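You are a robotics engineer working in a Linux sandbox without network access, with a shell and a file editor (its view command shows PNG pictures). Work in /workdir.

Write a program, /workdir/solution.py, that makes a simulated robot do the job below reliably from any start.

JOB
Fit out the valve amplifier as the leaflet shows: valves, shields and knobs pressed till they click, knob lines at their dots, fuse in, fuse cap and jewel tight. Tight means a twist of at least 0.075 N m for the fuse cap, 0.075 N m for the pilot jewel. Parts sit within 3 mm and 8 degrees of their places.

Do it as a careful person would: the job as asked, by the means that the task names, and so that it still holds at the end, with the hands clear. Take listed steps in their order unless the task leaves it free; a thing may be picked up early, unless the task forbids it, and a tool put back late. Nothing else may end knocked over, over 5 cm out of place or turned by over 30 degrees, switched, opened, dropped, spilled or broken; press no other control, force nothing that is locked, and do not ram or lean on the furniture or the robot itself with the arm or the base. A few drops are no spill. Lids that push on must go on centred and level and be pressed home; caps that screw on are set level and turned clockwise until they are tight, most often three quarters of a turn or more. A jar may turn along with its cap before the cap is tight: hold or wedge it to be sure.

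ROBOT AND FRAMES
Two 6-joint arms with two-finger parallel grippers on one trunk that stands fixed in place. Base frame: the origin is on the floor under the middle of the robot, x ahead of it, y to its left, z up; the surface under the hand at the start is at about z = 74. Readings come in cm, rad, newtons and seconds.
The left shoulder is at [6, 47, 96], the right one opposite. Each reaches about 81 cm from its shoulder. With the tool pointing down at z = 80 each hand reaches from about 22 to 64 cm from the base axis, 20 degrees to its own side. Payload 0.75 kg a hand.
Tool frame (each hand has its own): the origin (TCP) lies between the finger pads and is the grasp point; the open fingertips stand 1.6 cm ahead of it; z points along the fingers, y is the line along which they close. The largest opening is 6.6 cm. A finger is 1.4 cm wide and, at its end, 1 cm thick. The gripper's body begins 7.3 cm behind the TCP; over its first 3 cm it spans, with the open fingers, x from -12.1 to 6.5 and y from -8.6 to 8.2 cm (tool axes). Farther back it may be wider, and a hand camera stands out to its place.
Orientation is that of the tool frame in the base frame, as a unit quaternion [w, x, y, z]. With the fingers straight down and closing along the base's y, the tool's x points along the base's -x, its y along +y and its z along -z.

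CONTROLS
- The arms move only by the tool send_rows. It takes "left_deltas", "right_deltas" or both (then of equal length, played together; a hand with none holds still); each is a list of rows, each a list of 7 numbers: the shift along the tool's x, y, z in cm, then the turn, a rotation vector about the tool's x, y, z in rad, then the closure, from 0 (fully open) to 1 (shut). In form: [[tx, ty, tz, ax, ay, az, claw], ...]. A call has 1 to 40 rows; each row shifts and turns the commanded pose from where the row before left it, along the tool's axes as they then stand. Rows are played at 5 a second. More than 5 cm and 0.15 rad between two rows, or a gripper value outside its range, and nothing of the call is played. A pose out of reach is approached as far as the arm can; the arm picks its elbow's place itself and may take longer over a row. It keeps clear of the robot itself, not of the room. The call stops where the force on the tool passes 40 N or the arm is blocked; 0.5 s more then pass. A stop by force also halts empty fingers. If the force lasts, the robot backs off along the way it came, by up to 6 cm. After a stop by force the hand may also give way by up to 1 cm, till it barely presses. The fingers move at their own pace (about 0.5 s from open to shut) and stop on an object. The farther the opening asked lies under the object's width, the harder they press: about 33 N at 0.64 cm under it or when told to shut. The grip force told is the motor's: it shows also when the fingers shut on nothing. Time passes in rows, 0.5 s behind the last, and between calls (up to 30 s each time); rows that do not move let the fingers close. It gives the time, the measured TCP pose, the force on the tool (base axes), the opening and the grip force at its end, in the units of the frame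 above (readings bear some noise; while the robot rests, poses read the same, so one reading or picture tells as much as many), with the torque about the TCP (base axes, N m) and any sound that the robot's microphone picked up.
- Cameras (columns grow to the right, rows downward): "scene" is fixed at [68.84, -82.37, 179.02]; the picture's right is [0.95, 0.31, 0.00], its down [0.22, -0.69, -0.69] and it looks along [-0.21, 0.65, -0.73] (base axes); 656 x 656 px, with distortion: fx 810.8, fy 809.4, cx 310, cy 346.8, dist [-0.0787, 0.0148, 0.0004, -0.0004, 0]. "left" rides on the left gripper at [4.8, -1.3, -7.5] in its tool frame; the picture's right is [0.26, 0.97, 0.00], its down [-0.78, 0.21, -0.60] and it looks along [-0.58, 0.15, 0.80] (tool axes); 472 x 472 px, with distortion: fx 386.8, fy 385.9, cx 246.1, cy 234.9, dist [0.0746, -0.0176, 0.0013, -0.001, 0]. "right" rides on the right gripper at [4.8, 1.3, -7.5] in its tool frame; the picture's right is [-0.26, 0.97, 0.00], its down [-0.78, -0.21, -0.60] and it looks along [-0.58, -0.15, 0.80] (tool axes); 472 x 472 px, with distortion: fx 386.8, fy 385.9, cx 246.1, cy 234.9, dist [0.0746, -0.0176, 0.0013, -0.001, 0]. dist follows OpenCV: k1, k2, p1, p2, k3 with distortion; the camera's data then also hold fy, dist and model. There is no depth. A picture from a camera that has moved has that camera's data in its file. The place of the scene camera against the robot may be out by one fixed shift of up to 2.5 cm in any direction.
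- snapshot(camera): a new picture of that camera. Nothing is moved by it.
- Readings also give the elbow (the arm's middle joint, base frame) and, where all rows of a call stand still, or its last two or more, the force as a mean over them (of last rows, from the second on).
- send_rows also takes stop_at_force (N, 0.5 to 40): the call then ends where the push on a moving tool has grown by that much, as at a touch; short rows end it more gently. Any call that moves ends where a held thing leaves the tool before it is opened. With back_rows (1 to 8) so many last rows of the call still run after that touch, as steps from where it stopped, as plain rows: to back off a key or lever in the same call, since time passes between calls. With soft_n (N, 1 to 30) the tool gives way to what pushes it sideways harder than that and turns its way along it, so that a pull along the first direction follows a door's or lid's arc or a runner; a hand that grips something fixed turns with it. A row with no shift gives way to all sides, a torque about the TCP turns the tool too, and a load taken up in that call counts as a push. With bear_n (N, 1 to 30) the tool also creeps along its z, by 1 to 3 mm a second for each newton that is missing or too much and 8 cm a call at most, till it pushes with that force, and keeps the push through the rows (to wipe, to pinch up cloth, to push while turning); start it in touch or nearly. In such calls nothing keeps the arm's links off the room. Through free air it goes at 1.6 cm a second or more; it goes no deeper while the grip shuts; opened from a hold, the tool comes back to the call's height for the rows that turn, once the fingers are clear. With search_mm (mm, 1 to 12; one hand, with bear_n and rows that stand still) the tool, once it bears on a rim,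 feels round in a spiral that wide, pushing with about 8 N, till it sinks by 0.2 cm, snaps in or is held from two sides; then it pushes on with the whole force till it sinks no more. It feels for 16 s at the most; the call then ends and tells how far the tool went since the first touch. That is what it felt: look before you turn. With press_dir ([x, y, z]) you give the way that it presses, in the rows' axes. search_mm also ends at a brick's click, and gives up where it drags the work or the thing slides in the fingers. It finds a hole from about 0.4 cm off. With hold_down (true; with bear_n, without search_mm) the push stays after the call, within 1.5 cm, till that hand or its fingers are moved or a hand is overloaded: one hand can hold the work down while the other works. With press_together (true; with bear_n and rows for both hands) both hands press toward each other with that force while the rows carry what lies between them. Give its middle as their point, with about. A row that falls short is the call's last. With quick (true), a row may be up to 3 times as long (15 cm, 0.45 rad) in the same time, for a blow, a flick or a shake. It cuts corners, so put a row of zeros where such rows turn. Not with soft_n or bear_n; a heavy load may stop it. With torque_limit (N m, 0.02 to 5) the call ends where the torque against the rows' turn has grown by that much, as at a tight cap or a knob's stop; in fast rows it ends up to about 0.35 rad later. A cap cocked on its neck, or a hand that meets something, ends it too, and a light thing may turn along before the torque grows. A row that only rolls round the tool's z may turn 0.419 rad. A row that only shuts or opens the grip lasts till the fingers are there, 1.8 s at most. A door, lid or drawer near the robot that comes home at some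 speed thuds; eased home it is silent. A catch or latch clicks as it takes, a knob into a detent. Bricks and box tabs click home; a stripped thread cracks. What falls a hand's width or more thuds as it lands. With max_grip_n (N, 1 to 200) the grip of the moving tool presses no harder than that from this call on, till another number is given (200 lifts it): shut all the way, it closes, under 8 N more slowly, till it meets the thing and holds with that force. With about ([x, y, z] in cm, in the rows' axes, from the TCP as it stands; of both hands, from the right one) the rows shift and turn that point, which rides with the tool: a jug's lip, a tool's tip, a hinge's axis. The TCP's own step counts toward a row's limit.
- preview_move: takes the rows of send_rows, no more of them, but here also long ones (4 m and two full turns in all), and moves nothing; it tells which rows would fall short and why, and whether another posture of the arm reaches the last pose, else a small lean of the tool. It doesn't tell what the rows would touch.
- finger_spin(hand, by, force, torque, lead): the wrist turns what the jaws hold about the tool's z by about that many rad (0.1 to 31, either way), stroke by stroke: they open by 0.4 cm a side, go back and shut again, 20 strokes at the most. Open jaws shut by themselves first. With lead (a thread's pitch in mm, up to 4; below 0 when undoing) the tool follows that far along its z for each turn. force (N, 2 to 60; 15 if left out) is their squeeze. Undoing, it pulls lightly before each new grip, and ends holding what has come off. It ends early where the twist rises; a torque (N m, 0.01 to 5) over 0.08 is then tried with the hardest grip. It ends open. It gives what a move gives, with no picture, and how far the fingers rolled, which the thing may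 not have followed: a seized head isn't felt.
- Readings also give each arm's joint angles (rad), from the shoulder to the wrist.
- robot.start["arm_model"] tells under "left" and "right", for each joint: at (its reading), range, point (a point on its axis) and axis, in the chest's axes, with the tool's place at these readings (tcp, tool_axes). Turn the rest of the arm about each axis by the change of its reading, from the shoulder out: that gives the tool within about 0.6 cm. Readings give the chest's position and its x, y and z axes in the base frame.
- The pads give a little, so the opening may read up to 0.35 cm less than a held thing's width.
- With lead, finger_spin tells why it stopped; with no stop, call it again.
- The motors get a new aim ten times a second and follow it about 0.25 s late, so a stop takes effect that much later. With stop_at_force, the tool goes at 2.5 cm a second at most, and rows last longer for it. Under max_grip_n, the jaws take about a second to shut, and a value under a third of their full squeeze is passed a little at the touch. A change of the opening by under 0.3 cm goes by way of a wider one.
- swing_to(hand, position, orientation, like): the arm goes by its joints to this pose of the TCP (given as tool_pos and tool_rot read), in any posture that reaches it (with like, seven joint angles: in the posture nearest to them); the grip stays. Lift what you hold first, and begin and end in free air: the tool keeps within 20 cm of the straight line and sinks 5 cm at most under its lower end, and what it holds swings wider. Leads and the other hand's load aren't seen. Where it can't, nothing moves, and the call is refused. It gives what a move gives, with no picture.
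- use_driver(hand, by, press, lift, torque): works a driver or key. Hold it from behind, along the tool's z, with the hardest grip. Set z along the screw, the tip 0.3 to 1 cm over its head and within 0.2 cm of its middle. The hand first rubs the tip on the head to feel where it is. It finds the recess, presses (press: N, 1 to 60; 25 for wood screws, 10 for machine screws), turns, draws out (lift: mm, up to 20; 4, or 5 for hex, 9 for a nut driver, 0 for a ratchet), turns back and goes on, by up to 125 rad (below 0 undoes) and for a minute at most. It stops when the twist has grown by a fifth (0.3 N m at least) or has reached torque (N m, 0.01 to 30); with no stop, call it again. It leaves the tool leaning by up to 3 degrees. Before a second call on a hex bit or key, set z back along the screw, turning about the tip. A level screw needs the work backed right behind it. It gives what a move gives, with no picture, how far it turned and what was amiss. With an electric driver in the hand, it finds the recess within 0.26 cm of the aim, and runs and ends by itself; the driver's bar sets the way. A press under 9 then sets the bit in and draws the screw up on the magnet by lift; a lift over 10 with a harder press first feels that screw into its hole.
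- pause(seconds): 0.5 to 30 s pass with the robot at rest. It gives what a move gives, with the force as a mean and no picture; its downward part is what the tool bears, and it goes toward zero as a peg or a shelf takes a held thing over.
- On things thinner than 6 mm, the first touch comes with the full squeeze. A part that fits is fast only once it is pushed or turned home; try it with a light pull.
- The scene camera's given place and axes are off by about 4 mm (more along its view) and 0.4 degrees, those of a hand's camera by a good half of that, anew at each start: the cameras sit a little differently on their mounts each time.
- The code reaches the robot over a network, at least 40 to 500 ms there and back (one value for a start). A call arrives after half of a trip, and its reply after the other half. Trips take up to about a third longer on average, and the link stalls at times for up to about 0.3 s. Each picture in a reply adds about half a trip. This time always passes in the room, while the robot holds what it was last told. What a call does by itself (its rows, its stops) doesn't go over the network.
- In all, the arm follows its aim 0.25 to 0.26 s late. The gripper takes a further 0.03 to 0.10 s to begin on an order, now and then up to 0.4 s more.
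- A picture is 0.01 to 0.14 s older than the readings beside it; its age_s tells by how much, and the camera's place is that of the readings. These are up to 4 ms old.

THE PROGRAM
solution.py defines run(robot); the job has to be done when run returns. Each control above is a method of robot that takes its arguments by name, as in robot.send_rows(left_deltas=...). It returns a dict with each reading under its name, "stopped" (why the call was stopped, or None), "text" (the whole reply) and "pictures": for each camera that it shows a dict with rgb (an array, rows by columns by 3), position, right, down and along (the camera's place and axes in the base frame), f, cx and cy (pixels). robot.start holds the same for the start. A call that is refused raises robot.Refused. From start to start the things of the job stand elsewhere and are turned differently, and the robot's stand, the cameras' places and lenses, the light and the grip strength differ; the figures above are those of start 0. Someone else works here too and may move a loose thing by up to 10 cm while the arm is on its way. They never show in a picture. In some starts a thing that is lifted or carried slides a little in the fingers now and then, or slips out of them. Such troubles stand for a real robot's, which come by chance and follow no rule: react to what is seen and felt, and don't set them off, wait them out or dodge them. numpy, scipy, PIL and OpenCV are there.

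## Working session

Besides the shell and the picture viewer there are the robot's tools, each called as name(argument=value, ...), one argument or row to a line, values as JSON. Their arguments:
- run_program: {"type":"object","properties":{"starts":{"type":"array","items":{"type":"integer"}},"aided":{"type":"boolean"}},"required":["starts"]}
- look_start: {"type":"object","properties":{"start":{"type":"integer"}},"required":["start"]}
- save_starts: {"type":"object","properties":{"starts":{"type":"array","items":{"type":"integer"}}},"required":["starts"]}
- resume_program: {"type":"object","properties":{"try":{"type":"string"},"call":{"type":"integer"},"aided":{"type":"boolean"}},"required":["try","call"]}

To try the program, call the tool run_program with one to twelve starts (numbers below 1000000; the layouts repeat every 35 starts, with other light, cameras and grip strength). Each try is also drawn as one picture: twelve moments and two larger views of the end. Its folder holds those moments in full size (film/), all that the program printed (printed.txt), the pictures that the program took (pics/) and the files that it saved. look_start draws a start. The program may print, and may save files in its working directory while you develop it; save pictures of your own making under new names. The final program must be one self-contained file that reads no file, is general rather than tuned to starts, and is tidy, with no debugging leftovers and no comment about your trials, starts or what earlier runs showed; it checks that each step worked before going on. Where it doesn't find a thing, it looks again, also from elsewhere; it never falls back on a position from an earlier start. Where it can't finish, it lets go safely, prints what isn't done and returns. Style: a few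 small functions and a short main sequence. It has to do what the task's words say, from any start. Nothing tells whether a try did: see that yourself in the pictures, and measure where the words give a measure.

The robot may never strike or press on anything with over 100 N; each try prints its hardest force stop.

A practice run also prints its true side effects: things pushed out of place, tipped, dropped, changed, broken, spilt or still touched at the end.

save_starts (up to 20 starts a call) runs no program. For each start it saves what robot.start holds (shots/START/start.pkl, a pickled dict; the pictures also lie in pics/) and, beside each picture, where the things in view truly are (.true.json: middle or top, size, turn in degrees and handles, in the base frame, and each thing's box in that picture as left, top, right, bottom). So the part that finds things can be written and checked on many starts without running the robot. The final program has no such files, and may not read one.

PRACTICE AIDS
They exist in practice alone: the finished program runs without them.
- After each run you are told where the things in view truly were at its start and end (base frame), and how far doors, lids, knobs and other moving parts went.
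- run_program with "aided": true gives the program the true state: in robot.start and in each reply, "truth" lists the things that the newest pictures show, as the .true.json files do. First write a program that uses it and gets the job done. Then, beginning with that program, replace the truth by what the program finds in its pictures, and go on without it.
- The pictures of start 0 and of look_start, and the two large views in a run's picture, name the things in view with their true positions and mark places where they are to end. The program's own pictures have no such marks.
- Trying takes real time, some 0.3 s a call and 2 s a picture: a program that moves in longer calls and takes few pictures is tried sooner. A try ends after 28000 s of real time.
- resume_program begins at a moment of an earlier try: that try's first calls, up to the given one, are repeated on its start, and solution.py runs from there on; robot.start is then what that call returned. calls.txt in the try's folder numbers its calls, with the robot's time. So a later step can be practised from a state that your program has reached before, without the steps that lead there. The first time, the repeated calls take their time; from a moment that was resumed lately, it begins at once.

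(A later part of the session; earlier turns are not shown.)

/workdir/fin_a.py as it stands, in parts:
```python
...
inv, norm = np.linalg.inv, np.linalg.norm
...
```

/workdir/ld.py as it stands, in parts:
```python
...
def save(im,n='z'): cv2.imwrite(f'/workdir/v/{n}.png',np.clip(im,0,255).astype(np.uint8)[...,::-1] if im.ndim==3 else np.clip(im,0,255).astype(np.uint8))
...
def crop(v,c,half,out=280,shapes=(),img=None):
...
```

run_program(
  starts=[140,141,142,143,144,145,146,147,148,149,150,151],
)

```text
start 140: the program ran to its end; ended at 2440 s after 1222 calls; force stops 0; side effects: none; picture: runs/057_start140/film.png
truly, at the start (base frame, cm): amplifier chassis middle [56.0, -10.9, 79.7], turned -50.0 degrees; glass fuse middle [39.6, 11.0, 76.0], turned -45.0 degrees; rectifier valve middle [53.7, 17.3, 79.1], turned -45.0 degrees; power valve middle [34.0, 29.3, 77.9], turned 67.0 degrees; power valve middle [57.6, 26.6, 77.9], turned -97.0 degrees; preamp valve middle [39.0, 18.4, 77.6], turned -45.0 degrees; valve shield middle [37.6, 24.6, 77.1], turned -36.0 degrees; preamp valve middle [43.0, 14.4, 77.6], turned -45.0 degrees; valve shield middle [46.4, 17.8, 78.7], turned -45.0 degrees; preamp valve middle [47.0, 10.5, 77.6], turned -45.0 degrees; valve shield middle [50.3, 13.9, 78.7], turned -45.0 degrees; pointer knob middle [28.8, 8.2, 76.4], turned -45.0 degrees; pointer knob middle [27.8, 1.9, 74.8], turned -121.0 degrees; pointer knob middle [34.6, -4.0, 74.8], turned -149.0 degrees; pointer knob middle [32.2, 11.6, 76.4], turned -45.0 degrees; pointer knob middle [36.2, 7.6, 76.4], turned -45.0 degrees
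truly, at the end (base frame, cm): amplifier chassis middle [55.9, -11.0, 79.7], turned -50.0 degrees; rectifier valve middle [57.6, -4.0, 84.4], turned -140.0 degrees; power valve middle [60.8, -7.8, 83.7], turned 63.0 degrees; power valve middle [63.9, -11.5, 83.7], turned -161.0 degrees; preamp valve middle [53.4, -7.7, 82.7], turned -19.0 degrees; valve shield middle [53.4, -7.7, 82.9], turned -86.0 degrees; preamp valve middle [57.9, -13.0, 82.7], turned -95.0 degrees; valve shield middle [57.9, -13.0, 82.9], turned -109.0 degrees; preamp valve middle [62.5, -18.4, 82.7], turned -67.0 degrees; valve shield middle [62.4, -18.3, 82.9], turned -108.0 degrees; pointer knob middle [50.4, -13.4, 80.7], turned -48.0 degrees; pointer knob middle [59.1, -23.7, 80.7], turned -50.0 degrees; pointer knob middle [56.2, -20.3, 80.7], turned -50.0 degrees; pointer knob middle [53.3, -16.9, 80.7], turned -48.0 degrees; pointer knob middle [47.5, -10.0, 80.7], turned -49.0 degrees; fuse cap middle [48.5, -2.9, 82.1], turned -34.0 degrees
the jewel is not where it was thought to be; trying again
the hand did not get to its place; trying again

start 141: the program ran to its end; ended at 2525 s after 1219 calls; force stops 0; side effects: none; picture: runs/057_start141/film.png
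truly, at the start (base frame, cm): amplifier chassis middle [56.4, -23.4, 79.7], turned -48.0 degrees; glass fuse middle [39.6, -3.1, 76.0], turned -45.0 degrees; rectifier valve middle [59.9, 8.2, 78.6], turned -65.0 degrees; power valve middle [41.8, 23.2, 77.9], turned 86.0 degrees; power valve middle [49.8, 7.1, 78.4], turned -45.0 degrees; preamp valve middle [39.0, 4.2, 77.6], turned -45.0 degrees; valve shield middle [36.6, 15.6, 77.1], turned -166.0 degrees; preamp valve middle [43.0, 0.3, 77.6], turned -45.0 degrees; valve shield middle [46.4, 3.7, 78.7], turned -45.0 degrees; preamp valve middle [47.0, -3.7, 77.6], turned -45.0 degrees; valve shield middle [50.3, -0.3, 78.7], turned -45.0 degrees; pointer knob middle [26.4, -9.4, 75.0], turned 122.0 degrees; pointer knob middle [32.8, -9.9, 76.4], turned -45.0 degrees; pointer knob middle [36.8, -13.9, 76.4], turned -45.0 degrees; pointer knob middle [32.2, -2.5, 76.4], turned -45.0 degrees; pointer knob middle [36.2, -6.5, 76.4], turned -45.0 degrees
truly, at the end (base frame, cm): amplifier chassis middle [56.4, -23.4, 79.7], turned -48.0 degrees; glass fuse middle [48.7, -15.5, 81.2], turned -63.0 degrees; rectifier valve middle [57.9, -16.3, 84.4], turned -125.0 degrees; power valve middle [61.2, -20.0, 83.7], turned 66.0 degrees; power valve middle [64.4, -23.5, 83.7], turned -17.0 degrees; preamp valve middle [53.7, -20.1, 82.7], turned -63.0 degrees; valve shield middle [53.7, -20.1, 82.9], turned -168.0 degrees; preamp valve middle [63.1, -30.5, 82.8], turned -77.0 degrees; valve shield middle [58.4, -25.3, 82.9], turned -64.0 degrees; preamp valve middle [58.4, -25.3, 82.7], turned -63.0 degrees; valve shield middle [63.1, -30.5, 82.9], turned -48.0 degrees; pointer knob middle [60.0, -36.0, 80.7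], turned -48.0 degrees; pointer knob middle [57.0, -32.7, 80.7], turned -48.0 degrees; pointer knob middle [47.9, -22.7, 80.7], turned -48.0 degrees; pointer knob middle [50.9, -26.0, 80.7], turned -48.0 degrees; pointer knob middle [54.0, -29.3, 80.7], turned -48.0 degrees

start 142: the program ran to its end; ended at 2070 s after 1089 calls; force stops 0; side effects: none; picture: runs/057_start142/film.png
truly, at the start (base frame, cm): amplifier chassis middle [59.4, -26.3, 79.7], turned -46.0 degrees; glass fuse middle [43.1, -6.6, 76.0], turned -45.0 degrees; rectifier valve middle [57.3, -0.4, 79.1], turned -45.0 degrees; power valve middle [49.0, 18.9, 77.9], turned 23.0 degrees; power valve middle [56.5, 11.1, 77.9], turned 80.0 degrees; preamp valve middle [44.2, 13.0, 76.7], turned 90.0 degrees; valve shield middle [46.0, 4.1, 78.7], turned -45.0 degrees; preamp valve middle [46.5, -3.3, 77.6], turned -45.0 degrees; valve shield middle [49.9, 0.1, 78.7], turned -45.0 degrees; preamp valve middle [50.5, -7.2, 77.6], turned -45.0 degrees; valve shield middle [53.9, -3.8, 78.7], turned -45.0 degrees; pointer knob middle [32.4, -9.5, 76.4], turned -45.0 degrees; pointer knob middle [34.7, -18.7, 74.8], turned 156.0 degrees; pointer knob middle [37.8, -21.4, 74.8], turned 44.0 degrees; pointer knob middle [30.1, -1.9, 74.8], turned -116.0 degrees; pointer knob middle [39.7, -10.0, 76.4], turned -45.0 degrees
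truly, at the end (base frame, cm): amplifier chassis middle [59.4, -26.3, 79.7], turned -46.0 degrees; rectifier valve middle [60.6, -19.3, 84.4], turned -61.0 degrees; power valve middle [64.1, -22.8, 83.7], turned 82.0 degrees; power valve middle [67.5, -26.3, 83.8], turned 18.0 degrees; preamp valve middle [56.6, -23.1, 82.7], turned 150.0 degrees; valve shield middle [56.6, -23.1, 82.9], turned -74.0 degrees; preamp valve middle [66.4, -33.2, 82.7], turned -75.0 degrees; valve shield middle [61.5, -28.2, 82.9], turned -32.0 degrees; preamp valve middle [61.5, -28.2, 82.7], turned -62.0 degrees; valve shield middle [66.4, -33.2, 82.9], turned -31.0 degrees; pointer knob middle [54.0, -29.1, 80.7], turned -45.0 degrees; pointer knob middle [63.4, -38.8, 80.7], turned -47.0 degrees; pointer knob middle [60.3, -35.6, 80.7], turned -45.0 degrees; pointer knob middle [57.2, -32.3, 80.7], turned -46.0 degrees; pointer knob middle [50.9, -25.9, 80.7], turned -46.0 degrees; fuse cap middle [51.5, -18.7, 82.1], turned -31.0 degrees

start 143: the program ran to its end; ended at 3534 s after 1570 calls; force stops 1, the hardest at 40 N; side effects: none; picture: runs/057_start143/film.png
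truly, at the start (base frame, cm): amplifier chassis middle [56.3, -4.1, 79.7], turned -46.0 degrees; glass fuse middle [39.6, 18.1, 76.0], turned -45.0 degrees; rectifier valve middle [57.3, 20.2, 78.6], turned 118.0 degrees; power valve middle [45.8, 32.2, 78.4], turned -45.0 degrees; power valve middle [49.8, 28.3, 78.4], turned -45.0 degrees; preamp valve middle [42.1, 36.2, 76.7], turned 114.0 degrees; valve shield middle [42.4, 28.8, 78.7], turned -45.0 degrees; preamp valve middle [43.0, 21.5, 77.6], turned -45.0 degrees; valve shield middle [46.4, 24.9, 78.7], turned -45.0 degrees; preamp valve middle [47.0, 17.5, 77.6], turned -45.0 degrees; valve shield middle [50.3, 20.9, 78.7], turned -45.0 degrees; pointer knob middle [25.7, 19.0, 74.8], turned 127.0 degrees; pointer knob middle [32.7, 9.0, 76.4], turned 101.0 degrees; pointer knob middle [30.5, 1.0, 74.8], turned 6.0 degrees; pointer knob middle [27.4, 23.1, 74.8], turned -8.0 degrees; pointer knob middle [36.2, 14.7, 76.4], turned -45.0 degrees
truly, at the end (base frame, cm): amplifier chassis middle [56.2, -4.1, 79.7], turned -46.0 degrees; rectifier valve middle [57.5, 3.0, 84.4], turned 102.0 degrees; power valve middle [64.2, -4.1, 83.8], turned -109.0 degrees; power valve middle [60.9, -0.7, 83.8], turned -61.0 degrees; preamp valve middle [53.4, -1.0, 82.8], turned -69.0 degrees; valve shield middle [63.2, -11.0, 82.9], turned -91.0 degrees; preamp valve middle [58.4, -6.0, 82.7], turned -113.0 degrees; valve shield middle [58.3, -6.0, 82.9], turned -77.0 degrees; valve shield middle [53.5, -1.0, 82.9], turned -60.0 degrees; pointer knob middle [57.2, -13.4, 80.7], turned -48.0 degrees; pointer knob middle [54.0, -10.2, 80.7], turned -47.0 degrees; pointer knob middle [60.3, -16.6, 80.7], turned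 -41.0 degrees; pointer knob middle [50.9, -7.0, 80.7], turned -48.0 degrees; pointer knob middle [47.8, -3.7, 80.7], turned -47.0 degrees; fuse cap middle [48.3, 3.5, 82.1], turned -61.0 degrees; pilot jewel middle [44.3, -0.1, 80.9], turned -1.0 degrees
the arm was stopped on its way; trying again
the power is not where it was thought to be; trying again
the knob is not where it was thought to be; trying again

start 144: the program ran to its end; ended at 2758 s after 1396 calls; force stops 0; side effects: none; picture: runs/057_start144/film.png
truly, at the start (base frame, cm): amplifier chassis middle [62.6, -18.5, 79.7], turned -51.0 degrees; glass fuse middle [46.7, 4.0, 76.0], turned -45.0 degrees; rectifier valve middle [70.1, 13.0, 78.6], turned -97.0 degrees; power valve middle [59.2, 25.2, 75.6], turned -35.0 degrees; power valve middle [64.7, 18.3, 77.9], turned 116.0 degrees; preamp valve middle [46.1, 11.3, 77.6], turned -45.0 degrees; valve shield middle [49.5, 14.7, 78.7], turned -45.0 degrees; preamp valve middle [50.1, 7.4, 77.6], turned -45.0 degrees; valve shield middle [53.5, 10.7, 78.7], turned -45.0 degrees; preamp valve middle [54.0, 3.4, 77.6], turned -45.0 degrees; valve shield middle [64.1, 0.1, 77.1], turned -3.0 degrees; pointer knob middle [33.9, -5.4, 74.8], turned 34.0 degrees; pointer knob middle [39.9, -2.8, 76.4], turned -45.0 degrees; pointer knob middle [42.7, -7.6, 76.4], turned -8.0 degrees; pointer knob middle [39.3, 4.5, 76.4], turned -45.0 degrees; pointer knob middle [43.3, 0.6, 76.4], turned -45.0 degrees
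truly, at the end (base frame, cm): amplifier chassis middle [62.6, -18.5, 79.7], turned -51.0 degrees; rectifier valve middle [64.6, -11.5, 84.4], turned 45.0 degrees; power valve middle [70.6, -19.2, 83.7], turned -113.0 degrees; power valve middle [67.6, -15.5, 83.7], turned -97.0 degrees; valve shield middle [60.2, -15.1, 82.9], turned -81.0 degrees; valve shield middle [64.6, -20.6, 82.9], turned -96.0 degrees; valve shield middle [68.9, -26.0, 82.9], turned 172.0 degrees; pointer knob middle [65.5, -31.3, 80.7], turned -53.0 degrees; pointer knob middle [54.2, -17.3, 80.7], turned -52.0 degrees; pointer knob middle [62.7, -27.8, 80.7], turned -51.0 degrees; pointer knob middle [59.9, -24.3, 80.7], turned -51.0 degrees; pointer knob middle [57.1, -20.8, 80.7], turned -50.0 degrees; fuse cap middle [55.4, -10.2, 82.1], turned -36.0 degrees; pilot jewel middle [51.1, -13.4, 80.9], turned -12.0 degrees

start 145: the program ran to its end; ended at 2480 s after 1283 calls; force stops 0; side effects: none; picture: runs/057_start145/film.png
truly, at the start (base frame, cm): amplifier chassis middle [61.0, -13.7, 79.7], turned -47.0 degrees; glass fuse middle [43.1, 7.5, 76.0], turned -45.0 degrees; rectifier valve middle [65.6, 19.3, 75.6], turned -41.0 degrees; power valve middle [53.5, 27.7, 77.9], turned 51.0 degrees; power valve middle [53.3, 17.7, 78.4], turned -45.0 degrees; preamp valve middle [42.6, 14.8, 77.6], turned -45.0 degrees; valve shield middle [42.3, 23.9, 77.1], turned 122.0 degrees; preamp valve middle [46.5, 10.9, 77.6], turned -45.0 degrees; valve shield middle [49.9, 14.3, 78.7], turned -45.0 degrees; preamp valve middle [50.5, 6.9, 77.6], turned -45.0 degrees; valve shield middle [53.9, 10.3, 78.7], turned -45.0 degrees; pointer knob middle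 [32.4, 4.7, 76.4], turned -45.0 degrees; pointer knob middle [32.9, -4.2, 74.8], turned 168.0 degrees; pointer knob middle [38.9, -7.3, 74.8], turned 176.0 degrees; pointer knob middle [35.8, 8.1, 76.4], turned -45.0 degrees; pointer knob middle [39.7, 4.1, 76.4], turned -45.0 degrees
truly, at the end (base frame, cm): amplifier chassis middle [61.0, -13.7, 79.7], turned -47.0 degrees; rectifier valve middle [62.4, -6.6, 84.4], turned 180.0 degrees; power valve middle [69.0, -13.9, 83.7], turned 7.0 degrees; power valve middle [65.8, -10.3, 83.7], turned -72.0 degrees; valve shield middle [58.3, -10.5, 82.9], turned 70.0 degrees; valve shield middle [63.1, -15.6, 82.9], turned -124.0 degrees; valve shield middle [67.8, -20.7, 82.9], turned -135.0 degrees; pointer knob middle [61.7, -23.0, 80.7], turned -46.0 degrees; pointer knob middle [52.6, -13.1, 80.7], turned -48.0 degrees; pointer knob middle [64.8, -26.3, 80.7], turned -48.0 degrees; pointer knob middle [55.6, -16.4, 80.7], turned -46.0 degrees; pointer knob middle [58.7, -19.7, 80.7], turned -46.0 degrees; fuse cap middle [53.3, -5.9, 82.1], turned -24.0 degrees; pilot jewel middle [49.2, -9.4, 80.9], turned -32.0 degrees
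the cap is not where it was thought to be; trying again

start 146: the program ran to its end; ended at 2709 s after 1429 calls; force stops 0; side effects: none; picture: runs/057_start146/film.png
truly, at the start (base frame, cm): amplifier chassis middle [64.1, -15.1, 79.7], turned -47.0 degrees; glass fuse middle [46.7, 4.0, 76.0], turned -45.0 degrees; rectifier valve middle [60.8, 10.2, 79.1], turned -45.0 degrees; power valve middle [46.3, 22.0, 77.9], turned -48.0 degrees; power valve middle [56.9, 14.1, 78.4], turned -45.0 degrees; preamp valve middle [41.2, 16.5, 76.7], turned 34.0 degrees; valve shield middle [49.5, 14.7, 78.7], turned -45.0 degrees; preamp valve middle [50.1, 7.4, 77.6], turned -45.0 degrees; valve shield middle [53.5, 10.7, 78.7], turned -45.0 degrees; preamp valve middle [54.0, 3.4, 77.6], turned -45.0 degrees; valve shield middle [57.4, 6.8, 78.7], turned -45.0 degrees; pointer knob middle [32.7, -7.4, 74.8], turned 159.0 degrees; pointer knob middle [39.9, -2.8, 76.4], turned -45.0 degrees; pointer knob middle [41.7, -9.9, 74.8], turned 56.0 degrees; pointer knob middle [33.3, 9.4, 74.8], turned -106.0 degrees; pointer knob middle [43.3, 0.6, 76.4], turned -45.0 degrees
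truly, at the end (base frame, cm): amplifier chassis middle [64.1, -15.2, 79.7], turned -47.0 degrees; rectifier valve middle [65.4, -8.2, 84.5], turned -100.0 degrees; power valve middle [68.8, -11.8, 83.7], turned -155.0 degrees; power valve middle [72.2, -15.2, 83.7], turned -60.0 degrees; valve shield middle [61.4, -12.0, 82.9], turned -78.0 degrees; valve shield middle [66.2, -17.1, 82.9], turned -125.0 degrees; valve shield middle [71.0, -22.2, 82.9], turned -63.0 degrees; pointer knob middle [64.9, -24.4, 80.7], turned -47.0 degrees; pointer knob middle [55.7, -14.6, 80.7], turned -46.0 degrees; pointer knob middle [68.0, -27.7, 80.7], turned -47.0 degrees; pointer knob middle [58.7, -17.9, 80.7], turned -48.0 degrees; pointer knob middle [61.8, -21.2, 80.7], turned -49.0 degrees; fuse cap middle [56.3, -7.4, 82.1], turned -32.0 degrees; pilot jewel middle [52.2, -11.0, 80.9], turned -18.0 degrees
the hand finds no room at the rectifier; trying again
no way was found to take the knob to its seat; trying again

start 147: the program ran to its end; ended at 2827 s after 1279 calls; force stops 0; side effects: none; picture: runs/057_start147/film.png
truly, at the start (base frame, cm): amplifier chassis middle [58.9, -20.7, 79.7], turned -44.0 degrees; glass fuse middle [46.7, 4.0, 76.0], turned -45.0 degrees; rectifier valve middle [70.1, 14.3, 75.5], turned 119.0 degrees; power valve middle [48.4, 25.3, 77.9], turned 79.0 degrees; power valve middle [56.9, 14.1, 78.4], turned -45.0 degrees; preamp valve middle [40.0, 20.4, 76.7], turned 155.0 degrees; valve shield middle [49.5, 14.7, 78.7], turned -45.0 degrees; preamp valve middle [50.1, 7.4, 77.6], turned -45.0 degrees; valve shield middle [53.5, 10.7, 78.7], turned -45.0 degrees; preamp valve middle [54.0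, 3.4, 77.6], turned -45.0 degrees; valve shield middle [57.4, 6.8, 78.7], turned -45.0 degrees; pointer knob middle [32.7, 6.7, 74.8], turned -84.0 degrees; pointer knob middle [34.4, -3.8, 74.8], turned 28.0 degrees; pointer knob middle [37.2, -7.6, 74.8], turned 148.0 degrees; pointer knob middle [34.7, 13.8, 74.8], turned 39.0 degrees; pointer knob middle [43.3, 0.6, 76.4], turned -45.0 degrees
truly, at the end (base frame, cm): amplifier chassis middle [58.9, -20.7, 79.7], turned -44.0 degrees; glass fuse middle [50.8, -13.3, 81.2], turned -71.0 degrees; rectifier valve middle [60.0, -13.6, 84.4], turned -99.0 degrees; power valve middle [66.9, -20.6, 83.8], turned 36.0 degrees; power valve middle [63.5, -17.2, 83.7], turned 1.0 degrees; valve shield middle [56.1, -17.6, 82.9], turned -90.0 degrees; valve shield middle [61.1, -22.5, 82.9], turned -90.0 degrees; valve shield middle [66.1, -27.4, 82.9], turned -105.0 degrees; pointer knob middle [56.9, -26.8, 80.7], turned -45.0 degrees; pointer knob middle [63.3, -33.1, 80.7], turned -46.0 degrees; pointer knob middle [50.4, -20.5, 80.7], turned -46.0 degrees; pointer knob middle [53.6, -23.7, 80.7], turned -43.0 degrees; pointer knob middle [60.1, -30.0, 80.7], turned -41.0 degrees; fuse cap middle [50.8, -13.3, 82.1], turned -29.0 degrees; pilot jewel middle [46.9, -17.0, 80.9], turned -149.0 degrees
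the rectifier gave no firm hold where it lay; trying again

start 148: the program ran to its end; ended at 2187 s after 1150 calls; force stops 0; side effects: none; picture: runs/057_start148/film.png
truly, at the start (base frame, cm): amplifier chassis middle [59.4, -21.9, 79.7], turned -44.0 degrees; glass fuse middle [43.1, 0.4, 76.0], turned -45.0 degrees; rectifier valve middle [65.1, 8.4, 78.6], turned -120.0 degrees; power valve middle [49.4, 14.6, 78.4], turned -45.0 degrees; power valve middle [68.2, 14.5, 77.9], turned 3.0 degrees; preamp valve middle [42.6, 7.8, 77.6], turned -45.0 degrees; valve shield middle [46.0, 11.2, 78.7], turned -45.0 degrees; preamp valve middle [46.5, 3.8, 77.6], turned -45.0 degrees; valve shield middle [49.9, 7.2, 78.7], turned -45.0 degrees; preamp valve middle [50.5, -0.1, 77.6], turned -45.0 degrees; valve shield middle [53.9, 3.3, 78.7], turned -45.0 degrees; pointer knob middle [30.1, 3.8, 74.8], turned -176.0 degrees; pointer knob middle [34.0, -10.3, 74.8], turned -172.0 degrees; pointer knob middle [37.2, -14.4, 74.8], turned -78.0 degrees; pointer knob middle [35.8, 1.0, 76.4], turned -45.0 degrees; pointer knob middle [39.7, -3.0, 76.4], turned -45.0 degrees
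truly, at the end (base frame, cm): amplifier chassis middle [59.4, -21.9, 79.7], turned -44.0 degrees; rectifier valve middle [60.3, -14.9, 84.5], turned -152.0 degrees; power valve middle [63.9, -18.2, 83.7], turned -73.0 degrees; power valve middle [67.4, -21.6, 83.7], turned 54.0 degrees; valve shield middle [56.5, -18.8, 82.9], turned -46.0 degrees; valve shield middle [61.5, -23.7, 82.9], turned -44.0 degrees; valve shield middle [66.5, -28.6, 82.9], turned -45.0 degrees; pointer knob middle [54.1, -24.9, 80.7], turned -45.0 degrees; pointer knob middle [63.8, -34.3, 80.7], turned -45.0 degrees; pointer knob middle [60.6, -31.1, 80.7], turned -43.0 degrees; pointer knob middle [50.9, -21.7, 80.7], turned -43.0 degrees; pointer knob middle [57.3, -28.0, 80.7], turned -43.0 degrees; fuse cap middle [51.2, -14.5, 82.1], turned -29.0 degrees; pilot jewel middle [47.3, -18.3, 80.9], turned -88.0 degrees

start 149: the program ran to its end; ended at 2825 s after 1422 calls; force stops 0; side effects: none; picture: runs/057_start149/film.png
truly, at the start (base frame, cm): amplifier chassis middle [63.7, -8.4, 79.7], turned -46.0 degrees; glass fuse middle [46.7, 11.0, 76.0], turned -45.0 degrees; rectifier valve middle [60.8, 17.3, 79.1], turned -45.0 degrees; power valve middle [43.5, 28.0, 77.9], turned -123.0 degrees; power valve middle [56.9, 21.2, 78.4], turned -45.0 degrees; preamp valve middle [37.6, 26.7, 76.7], turned 21.0 degrees; valve shield middle [49.5, 21.8, 78.7], turned -45.0 degrees; preamp valve middle [50.1, 14.4, 77.6], turned -45.0 degrees; valve shield middle [53.5, 17.8, 78.7], turned -45.0 degrees; preamp valve middle [54.0, 10.5, 77.6], turned -45.0 degrees; valve shield middle [57.4, 13.9, 78.7], turned -45.0 degrees; pointer knob middle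 [35.9, 8.2, 76.4], turned -45.0 degrees; pointer knob middle [39.0, 3.2, 76.4], turned -29.0 degrees; pointer knob middle [34.6, -3.3, 74.8], turned 88.0 degrees; pointer knob middle [34.7, 14.9, 74.8], turned 128.0 degrees; pointer knob middle [43.3, 7.6, 76.4], turned -45.0 degrees
truly, at the end (base frame, cm): amplifier chassis middle [63.7, -8.5, 79.7], turned -46.0 degrees; rectifier valve middle [64.9, -1.4, 84.4], turned -123.0 degrees; power valve middle [68.4, -5.0, 83.7], turned 118.0 degrees; power valve middle [71.7, -8.4, 83.7], turned 135.0 degrees; valve shield middle [65.8, -10.3, 82.9], turned -91.0 degrees; valve shield middle [60.9, -5.3, 82.9], turned -76.0 degrees; valve shield middle [70.7, -15.3, 82.9], turned -76.0 degrees; pointer knob middle [61.5, -14.5, 80.7], turned -45.0 degrees; pointer knob middle [64.6, -17.7, 80.7], turned -44.0 degrees; pointer knob middle [55.2, -8.1, 80.7], turned -46.0 degrees; pointer knob middle [58.3, -11.3, 80.7], turned -46.0 degrees; pointer knob middle [67.8, -21.0, 80.7], turned -44.0 degrees; fuse cap middle [55.7, -0.9, 82.1], turned -24.0 degrees; pilot jewel middle [51.7, -4.5, 80.9], turned -14.0 degrees
the cap is not where it was thought to be; trying again

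start 150: the program ran to its end; ended at 2371 s after 1242 calls; force stops 0; side effects: none; picture: runs/057_start150/film.png
truly, at the start (base frame, cm): amplifier chassis middle [55.0, -11.1, 79.7], turned -53.0 degrees; glass fuse middle [39.6, 11.0, 76.0], turned -45.0 degrees; rectifier valve middle [61.7, 23.2, 75.5], turned -41.0 degrees; power valve middle [45.8, 25.2, 78.4], turned -45.0 degrees; power valve middle [49.8, 21.2, 78.4], turned -45.0 degrees; preamp valve middle [39.0, 18.4, 77.6], turned -45.0 degrees; valve shield middle [42.4, 21.8, 78.7], turned -45.0 degrees; preamp valve middle [43.0, 14.4, 77.6], turned -45.0 degrees; valve shield middle [46.4, 17.8, 78.7], turned -45.0 degrees; preamp valve middle [47.0, 10.5, 77.6], turned -45.0 degrees; valve shield middle [60.0, 8.9, 77.1], turned 111.0 degrees; pointer knob middle [28.9, 8.2, 76.4], turned -45.0 degrees; pointer knob middle [32.8, 4.2, 76.4], turned -45.0 degrees; pointer knob middle [36.8, 0.3, 76.4], turned -45.0 degrees; pointer knob middle [32.2, 11.6, 76.4], turned -45.0 degrees; pointer knob middle [36.2, 7.6, 76.4], turned -45.0 degrees
truly, at the end (base frame, cm): amplifier chassis middle [55.0, -11.1, 79.7], turned -53.0 degrees; glass fuse middle [48.1, -2.5, 81.2], turned -4.0 degrees; rectifier valve middle [57.1, -4.3, 84.4], turned 121.0 degrees; power valve middle [60.1, -8.3, 83.7], turned -82.0 degrees; power valve middle [63.0, -12.1, 83.7], turned -83.0 degrees; valve shield middle [56.9, -13.2, 82.9], turned -82.0 degrees; valve shield middle [52.7, -7.6, 82.9], turned -82.0 degrees; valve shield middle [61.0, -18.8, 82.9], turned 39.0 degrees; pointer knob middle [54.7, -20.4, 80.7], turned -50.0 degrees; pointer knob middle [49.4,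 -13.2, 80.7], turned -51.0 degrees; pointer knob middle [57.4, -24.0, 80.7], turned -52.0 degrees; pointer knob middle [52.1, -16.8, 80.7], turned -53.0 degrees; pointer knob middle [46.7, -9.6, 80.7], turned -53.0 degrees; fuse cap middle [48.2, -2.5, 82.1], turned -40.0 degrees; pilot jewel middle [43.7, -5.6, 80.9], turned -38.0 degrees; valve rack middle [41.3, 12.6, 74.8], turned -45.0 degrees
the cap is not where it was thought to be; trying again

start 151: the program ran to its end; ended at 2977 s after 1575 calls; force stops 0; side effects: none; picture: runs/057_start151/film.png
truly, at the start (base frame, cm): amplifier chassis middle [64.5, -8.5, 79.7], turned -43.0 degrees; glass fuse middle [46.7, 11.0, 76.0], turned -45.0 degrees; rectifier valve middle [67.2, 11.7, 78.6], turned -9.0 degrees; power valve middle [49.2, 32.6, 77.9], turned -68.0 degrees; power valve middle [73.3, 24.2, 77.9], turned -46.0 degrees; preamp valve middle [45.3, 26.4, 76.7], turned 10.0 degrees; valve shield middle [49.5, 21.8, 78.7], turned -45.0 degrees; preamp valve middle [50.1, 14.4, 77.6], turned -45.0 degrees; valve shield middle [53.5, 17.8, 78.7], turned -45.0 degrees; preamp valve middle [54.0, 10.5, 77.6], turned -45.0 degrees; valve shield middle [57.4, 13.9, 78.7], turned -45.0 degrees; pointer knob middle [32.9, 2.8, 74.8], turned -22.0 degrees; pointer knob middle [34.5, -0.7, 74.8], turned -118.0 degrees; pointer knob middle [38.0, -3.7, 74.8], turned -34.0 degrees; pointer knob middle [39.3, 11.6, 76.4], turned -45.0 degrees; pointer knob middle [43.3, 7.6, 76.4], turned -45.0 degrees
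truly, at the end (base frame, cm): amplifier chassis middle [64.5, -8.5, 79.7], turned -43.0 degrees; rectifier valve middle [65.3, -1.4, 84.4], turned 28.0 degrees; power valve middle [68.9, -4.8, 83.8], turned -51.0 degrees; power valve middle [72.6, -8.0, 83.7], turned -12.0 degrees; preamp valve middle [61.6, -5.5, 82.7], turned -20.0 degrees; valve shield middle [61.6, -5.5, 82.9], turned -88.0 degrees; preamp valve middle [66.8, -10.3, 82.8], turned -132.0 degrees; valve shield middle [66.7, -10.3, 82.9], turned -87.0 degrees; preamp valve middle [71.8, -15.0, 82.7], turned -102.0 degrees; valve shield middle [71.9, -15.0, 82.9], turned -87.0 degrees; pointer knob middle [69.3, -20.8, 80.7], turned -43.0 degrees; pointer knob middle [66.0, -17.7, 80.7], turned -40.0 degrees; pointer knob middle [56.0, -8.6, 80.7], turned -40.0 degrees; pointer knob middle [62.7, -14.7, 80.7], turned -42.0 degrees; pointer knob middle [59.3, -11.6, 80.7], turned -42.0 degrees; fuse cap middle [56.1, -1.4, 82.1], turned -27.0 degrees
```

```bash
cd /workdir; cmp solution.py fin_a.py && cmp solution.py runs/057_start140/solution.py && echo same; ls runs/057_start140; cat > t113.py <<'E'
import numpy as np
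D={
140:((55.9,-11.0,-50),'r 57.6 -4.0 84.4;w 60.8 -7.8 83.7;w 63.9 -11.5 83.7;p 53.4 -7.7 82.7;s 53.4 -7.7 82.9;p 57.9 -13.0 82.7;s 57.9 -13.0 82.9;p 62.5 -18.4 82.7;s 62.4 -18.3 82.9;k 50.4 -13.4 80.7 -48;k 59.1 -23.7 80.7 -50;k 56.2 -20.3 80.7 -50;k 53.3 -16.9 80.7 -48;k 47.5 -10.0 80.7 -49;c 48.5 -2.9 82.1'),
141:((56.4,-23.4,-48),'f 48.7 -15.5 81.2;r 57.9 -16.3 84.4;w 61.2 -20.0 83.7;w 64.4 -23.5 83.7;p 53.7 -20.1 82.7;s 53.7 -20.1 82.9;p 63.1 -30.5 82.8;s 58.4 -25.3 82.9;p 58.4 -25.3 82.7;s 63.1 -30.5 82.9;k 60.0 -36.0 80.7 -48;k 57.0 -32.7 80.7 -48;k 47.9 -22.7 80.7 -48;k 50.9 -26.0 80.7 -48;k 54.0 -29.3 80.7 -48'),
142:((59.4,-26.3,-46),'r 60.6 -19.3 84.4;w 64.1 -22.8 83.7;w 67.5 -26.3 83.8;p 56.6 -23.1 82.7;s 56.6 -23.1 82.9;p 66.4 -33.2 82.7;s 61.5 -28.2 82.9;p 61.5 -28.2 82.7;s 66.4 -33.2 82.9;k 54.0 -29.1 80.7 -45;k 63.4 -38.8 80.7 -47;k 60.3 -35.6 80.7 -45;k 57.2 -32.3 80.7 -46;k 50.9 -25.9 80.7 -46;c 51.5 -18.7 82.1'),
143:((56.2,-4.1,-46),'r 57.5 3.0 84.4;w 64.2 -4.1 83.8;w 60.9 -0.7 83.8;p 53.4 -1.0 82.8;s 63.2 -11.0 82.9;p 58.4 -6.0 82.7;s 58.3 -6.0 82.9;s 53.5 -1.0 82.9;k 57.2 -13.4 80.7 -48;k 54.0 -10.2 80.7 -47;k 60.3 -16.6 80.7 -41;k 50.9 -7.0 80.7 -48;k 47.8 -3.7 80.7 -47;c 48.3 3.5 82.1;j 44.3 -0.1 80.9'),
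144:((62.6,-18.5,-51),'r 64.6 -11.5 84.4;w 70.6 -19.2 83.7;w 67.6 -15.5 83.7;s 60.2 -15.1 82.9;s 64.6 -20.6 82.9;s 68.9 -26.0 82.9;k 65.5 -31.3 80.7 -53;k 54.2 -17.3 80.7 -52;k 62.7 -27.8 80.7 -51;k 59.9 -24.3 80.7 -51;k 57.1 -20.8 80.7 -50;c 55.4 -10.2 82.1;j 51.1 -13.4 80.9'),
145:((61.0,-13.7,-47),'r 62.4 -6.6 84.4;w 69.0 -13.9 83.7;w 65.8 -10.3 83.7;s 58.3 -10.5 82.9;s 63.1 -15.6 82.9;s 67.8 -20.7 82.9;k 61.7 -23.0 80.7 -46;k 52.6 -13.1 80.7 -48;k 64.8 -26.3 80.7 -48;k 55.6 -16.4 80.7 -46;k 58.7 -19.7 80.7 -46;c 53.3 -5.9 82.1;j 49.2 -9.4 80.9'),
146:((64.1,-15.2,-47),'r 65.4 -8.2 84.5;w 68.8 -11.8 83.7;w 72.2 -15.2 83.7;s 61.4 -12.0 82.9;s 66.2 -17.1 82.9;s 71.0 -22.2 82.9;k 64.9 -24.4 80.7 -47;k 55.7 -14.6 80.7 -46;k 68.0 -27.7 80.7 -47;k 58.7 -17.9 80.7 -48;k 61.8 -21.2 80.7 -49;c 56.3 -7.4 82.1;j 52.2 -11.0 80.9'),
147:((58.9,-20.7,-44),'f 50.8 -13.3 81.2;r 60.0 -13.6 84.4;w 66.9 -20.6 83.8;w 63.5 -17.2 83.7;s 56.1 -17.6 82.9;s 61.1 -22.5 82.9;s 66.1 -27.4 82.9;k 56.9 -26.8 80.7 -45;k 63.3 -33.1 80.7 -46;k 50.4 -20.5 80.7 -46;k 53.6 -23.7 80.7 -43;k 60.1 -30.0 80.7 -41;c 50.8 -13.3 82.1;j 46.9 -17.0 80.9'),
148:((59.4,-21.9,-44),'r 60.3 -14.9 84.5;w 63.9 -18.2 83.7;w 67.4 -21.6 83.7;s 56.5 -18.8 82.9;s 61.5 -23.7 82.9;s 66.5 -28.6 82.9;k 54.1 -24.9 80.7 -45;k 63.8 -34.3 80.7 -45;k 60.6 -31.1 80.7 -43;k 50.9 -21.7 80.7 -43;k 57.3 -28.0 80.7 -43;c 51.2 -14.5 82.1;j 47.3 -18.3 80.9'),
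149:((63.7,-8.5,-46),'r 64.9 -1.4 84.4;w 68.4 -5.0 83.7;w 71.7 -8.4 83.7;s 65.8 -10.3 82.9;s 60.9 -5.3 82.9;s 70.7 -15.3 82.9;k 61.5 -14.5 80.7 -45;k 64.6 -17.7 80.7 -44;k 55.2 -8.1 80.7 -46;k 58.3 -11.3 80.7 -46;k 67.8 -21.0 80.7 -44;c 55.7 -0.9 82.1;j 51.7 -4.5 80.9'),
150:((55.0,-11.1,-53),'f 48.1 -2.5 81.2;r 57.1 -4.3 84.4;w 60.1 -8.3 83.7;w 63.0 -12.1 83.7;s 56.9 -13.2 82.9;s 52.7 -7.6 82.9;s 61.0 -18.8 82.9;k 54.7 -20.4 80.7 -50;k 49.4 -13.2 80.7 -51;k 57.4 -24.0 80.7 -52;k 52.1 -16.8 80.7 -53;k 46.7 -9.6 80.7 -53;c 48.2 -2.5 82.1;j 43.7 -5.6 80.9'),
151:((64.5,-8.5,-43),'r 65.3 -1.4 84.4;w 68.9 -4.8 83.8;w 72.6 -8.0 83.7;p 61.6 -5.5 82.7;s 61.6 -5.5 82.9;p 66.8 -10.3 82.8;s 66.7 -10.3 82.9;p 71.8 -15.0 82.7;s 71.9 -15.0 82.9;k 69.3 -20.8 80.7 -43;k 66.0 -17.7 80.7 -40;k 56.0 -8.6 80.7 -40;k 62.7 -14.7 80.7 -42;k 59.3 -11.6 80.7 -42;c 56.1 -1.4 82.1')}
S={'r':[(-4.2,5.8)],'w':[(.8,5.8),(5.6,5.8)],'p':[(x,.2) for x in(-4.2,2.8,9.8)],'f':[(-11,-.4)],'j':[(-11.2,-5.8)],'k':[(-6.2+4.5*i,-5.8) for i in range(5)]};S['s']=S['p'];S['c']=S['f']
for n,((x,y,a),s) in D.items():
    r=np.radians(a);R=np.array([[np.cos(r),-np.sin(r)],[np.sin(r),np.cos(r)]]);o=[];yaw=0
    for e in s.split(';'):
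        k,*v=e.split();v=list(map(float,v));o.append((round(10*min(np.linalg.norm(R@q+[x,y]-v[:2]) for q in np.array(S[k])),1),k))
        if k=='k': yaw=max(yaw,abs(v[3]-a))
    print(n,'worst mm',sorted(o)[-2:],'knob deg',yaw,'cap turn',)
E
python t113.py; for s in 143 140; do cat runs/057_start$s/printed.txt; done; python - <<'E'
from PIL import Image
import glob
W=Image.new('RGB',(4*400,3*400))
for i,s in enumerate(range(140,152)):
    im=Image.open(f'/workdir/runs/057_start{s}/film.png');
    f=sorted(glob.glob(f'/workdir/runs/057_start{s}/film/*.png'))[-1]
    a=Image.open(f);W.paste(a.crop((230,250,530,550)).resize((400,400),Image.LANCZOS),(400*(i%4),400*(i//4)))
W.save('/workdir/v/z.png');print(a.size)
E
```

```text
same
calls.txt
film
film.png
pics
printed.txt
solution.py
140 worst mm [(np.float64(1.0), 'w'), (np.float64(1.5), 'p')] knob deg 2.0 cap turn
141 worst mm [(np.float64(1.2), 'w'), (np.float64(1.9), 'w')] knob deg 0 cap turn
142 worst mm [(np.float64(0.5), 'w'), (np.float64(0.7), 'r')] knob deg 1.0 cap turn
143 worst mm [(np.float64(1.1), 'k'), (np.float64(1.1), 'p')] knob deg 5.0 cap turn
144 worst mm [(np.float64(1.0), 's'), (np.float64(1.6), 'r')] knob deg 2.0 cap turn
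145 worst mm [(np.float64(1.0), 'c'), (np.float64(1.0), 'j')] knob deg 1.0 cap turn
146 worst mm [(np.float64(1.3), 'k'), (np.float64(1.5), 'w')] knob deg 2.0 cap turn
147 worst mm [(np.float64(1.3), 'j'), (np.float64(1.9), 'w')] knob deg 3.0 cap turn
148 worst mm [(np.float64(1.3), 'w'), (np.float64(1.4), 'r')] knob deg 1.0 cap turn
149 worst mm [(np.float64(1.2), 's'), (np.float64(1.2), 'w')] knob deg 2.0 cap turn
150 worst mm [(np.float64(0.9), 'j'), (np.float64(1.5), 'c')] knob deg 3.0 cap turn
151 worst mm [(np.float64(1.4), 'c'), (np.float64(1.4), 'w')] knob deg 3.0 cap turn
the arm was stopped on its way; trying again
the power is not where it was thought to be; trying again
the knob is not where it was thought to be; trying again
the jewel is not where it was thought to be; trying again
the hand did not get to its place; trying again
(640, 400)
```

View /workdir/v/z.png

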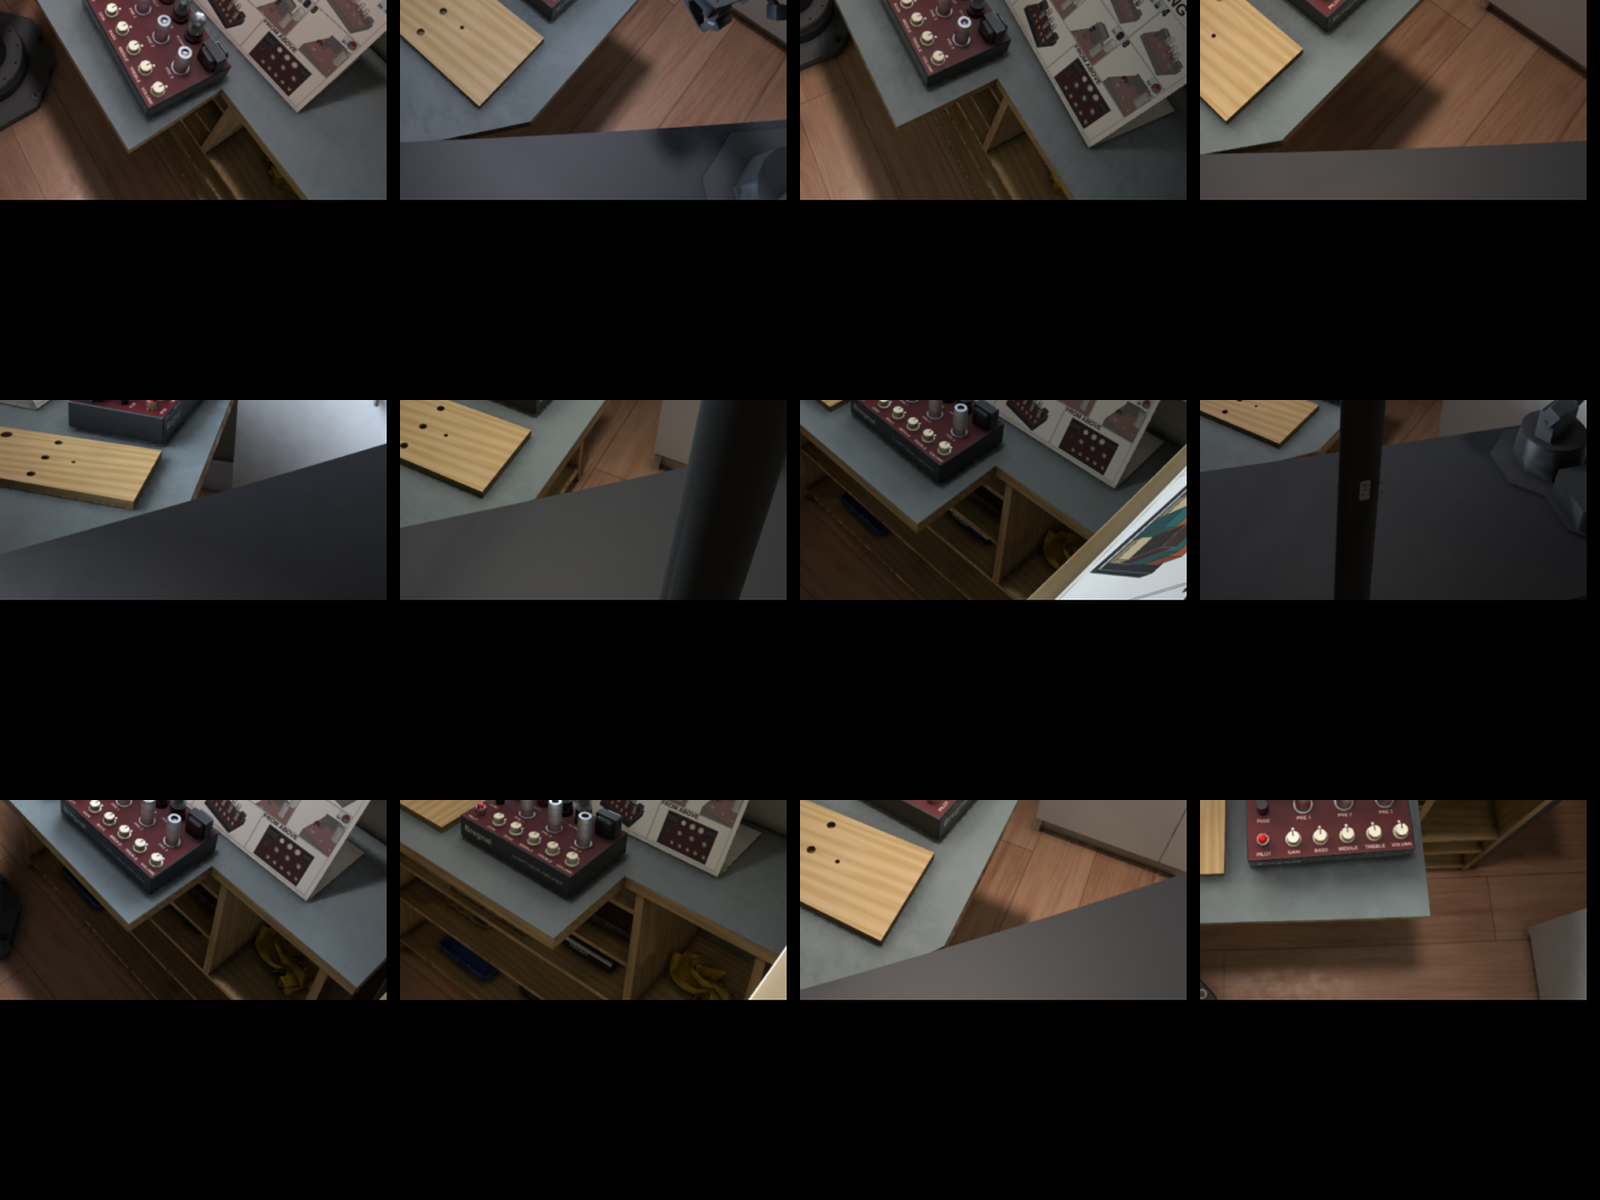

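```bash
cd /workdir && ls runs/057_start140/pics | tail -4; ls runs/057_start140/pics | wc -l; python - <<'E'
from PIL import Image
import glob
W=Image.new('RGB',(4*480,3*400))
for i,s in enumerate(range(140,152)):
    f=sorted(glob.glob(f'/workdir/runs/057_start{s}/film/*.png'))[-1]
    a=Image.open(f);W.paste(a.crop((170,70,470,320)).resize((480,400),Image.LANCZOS),(480*(i%4),400*(i//4)))
W.save('/workdir/v/z.png')
E
grep -n -v "send_rows\|snapshot" runs/057_start143/calls.txt | head -20; tail -3 runs/057_start143/calls.txt
```

```text
934_right.json
934_right.png
954_right.json
954_right.png
374
1:1 1.0 s swing_to
2:2 2.0 s swing_to
71:71 210.6 s swing_to
97:97 259.8 s swing_to
124:124 319.4 s swing_to
159:159 384.5 s swing_to
212:212 526.3 s swing_to
247:247 610.3 s swing_to
285:285 696.2 s swing_to
299:299 730.0 s swing_to
326:326 784.5 s swing_to
359:359 858.4 s swing_to
389:389 926.3 s swing_to
426:426 1001.4 s swing_to
457:457 1070.0 s swing_to
492:492 1148.3 s swing_to
530:530 1221.1 s swing_to
555:555 1264.3 s swing_to
578:578 1318.0 s swing_to
610:610 1394.5 s swing_to
1568 3527.3 s send_rows
1569 3529.5 s send_rows
1570 3533.5 s send_rows
```

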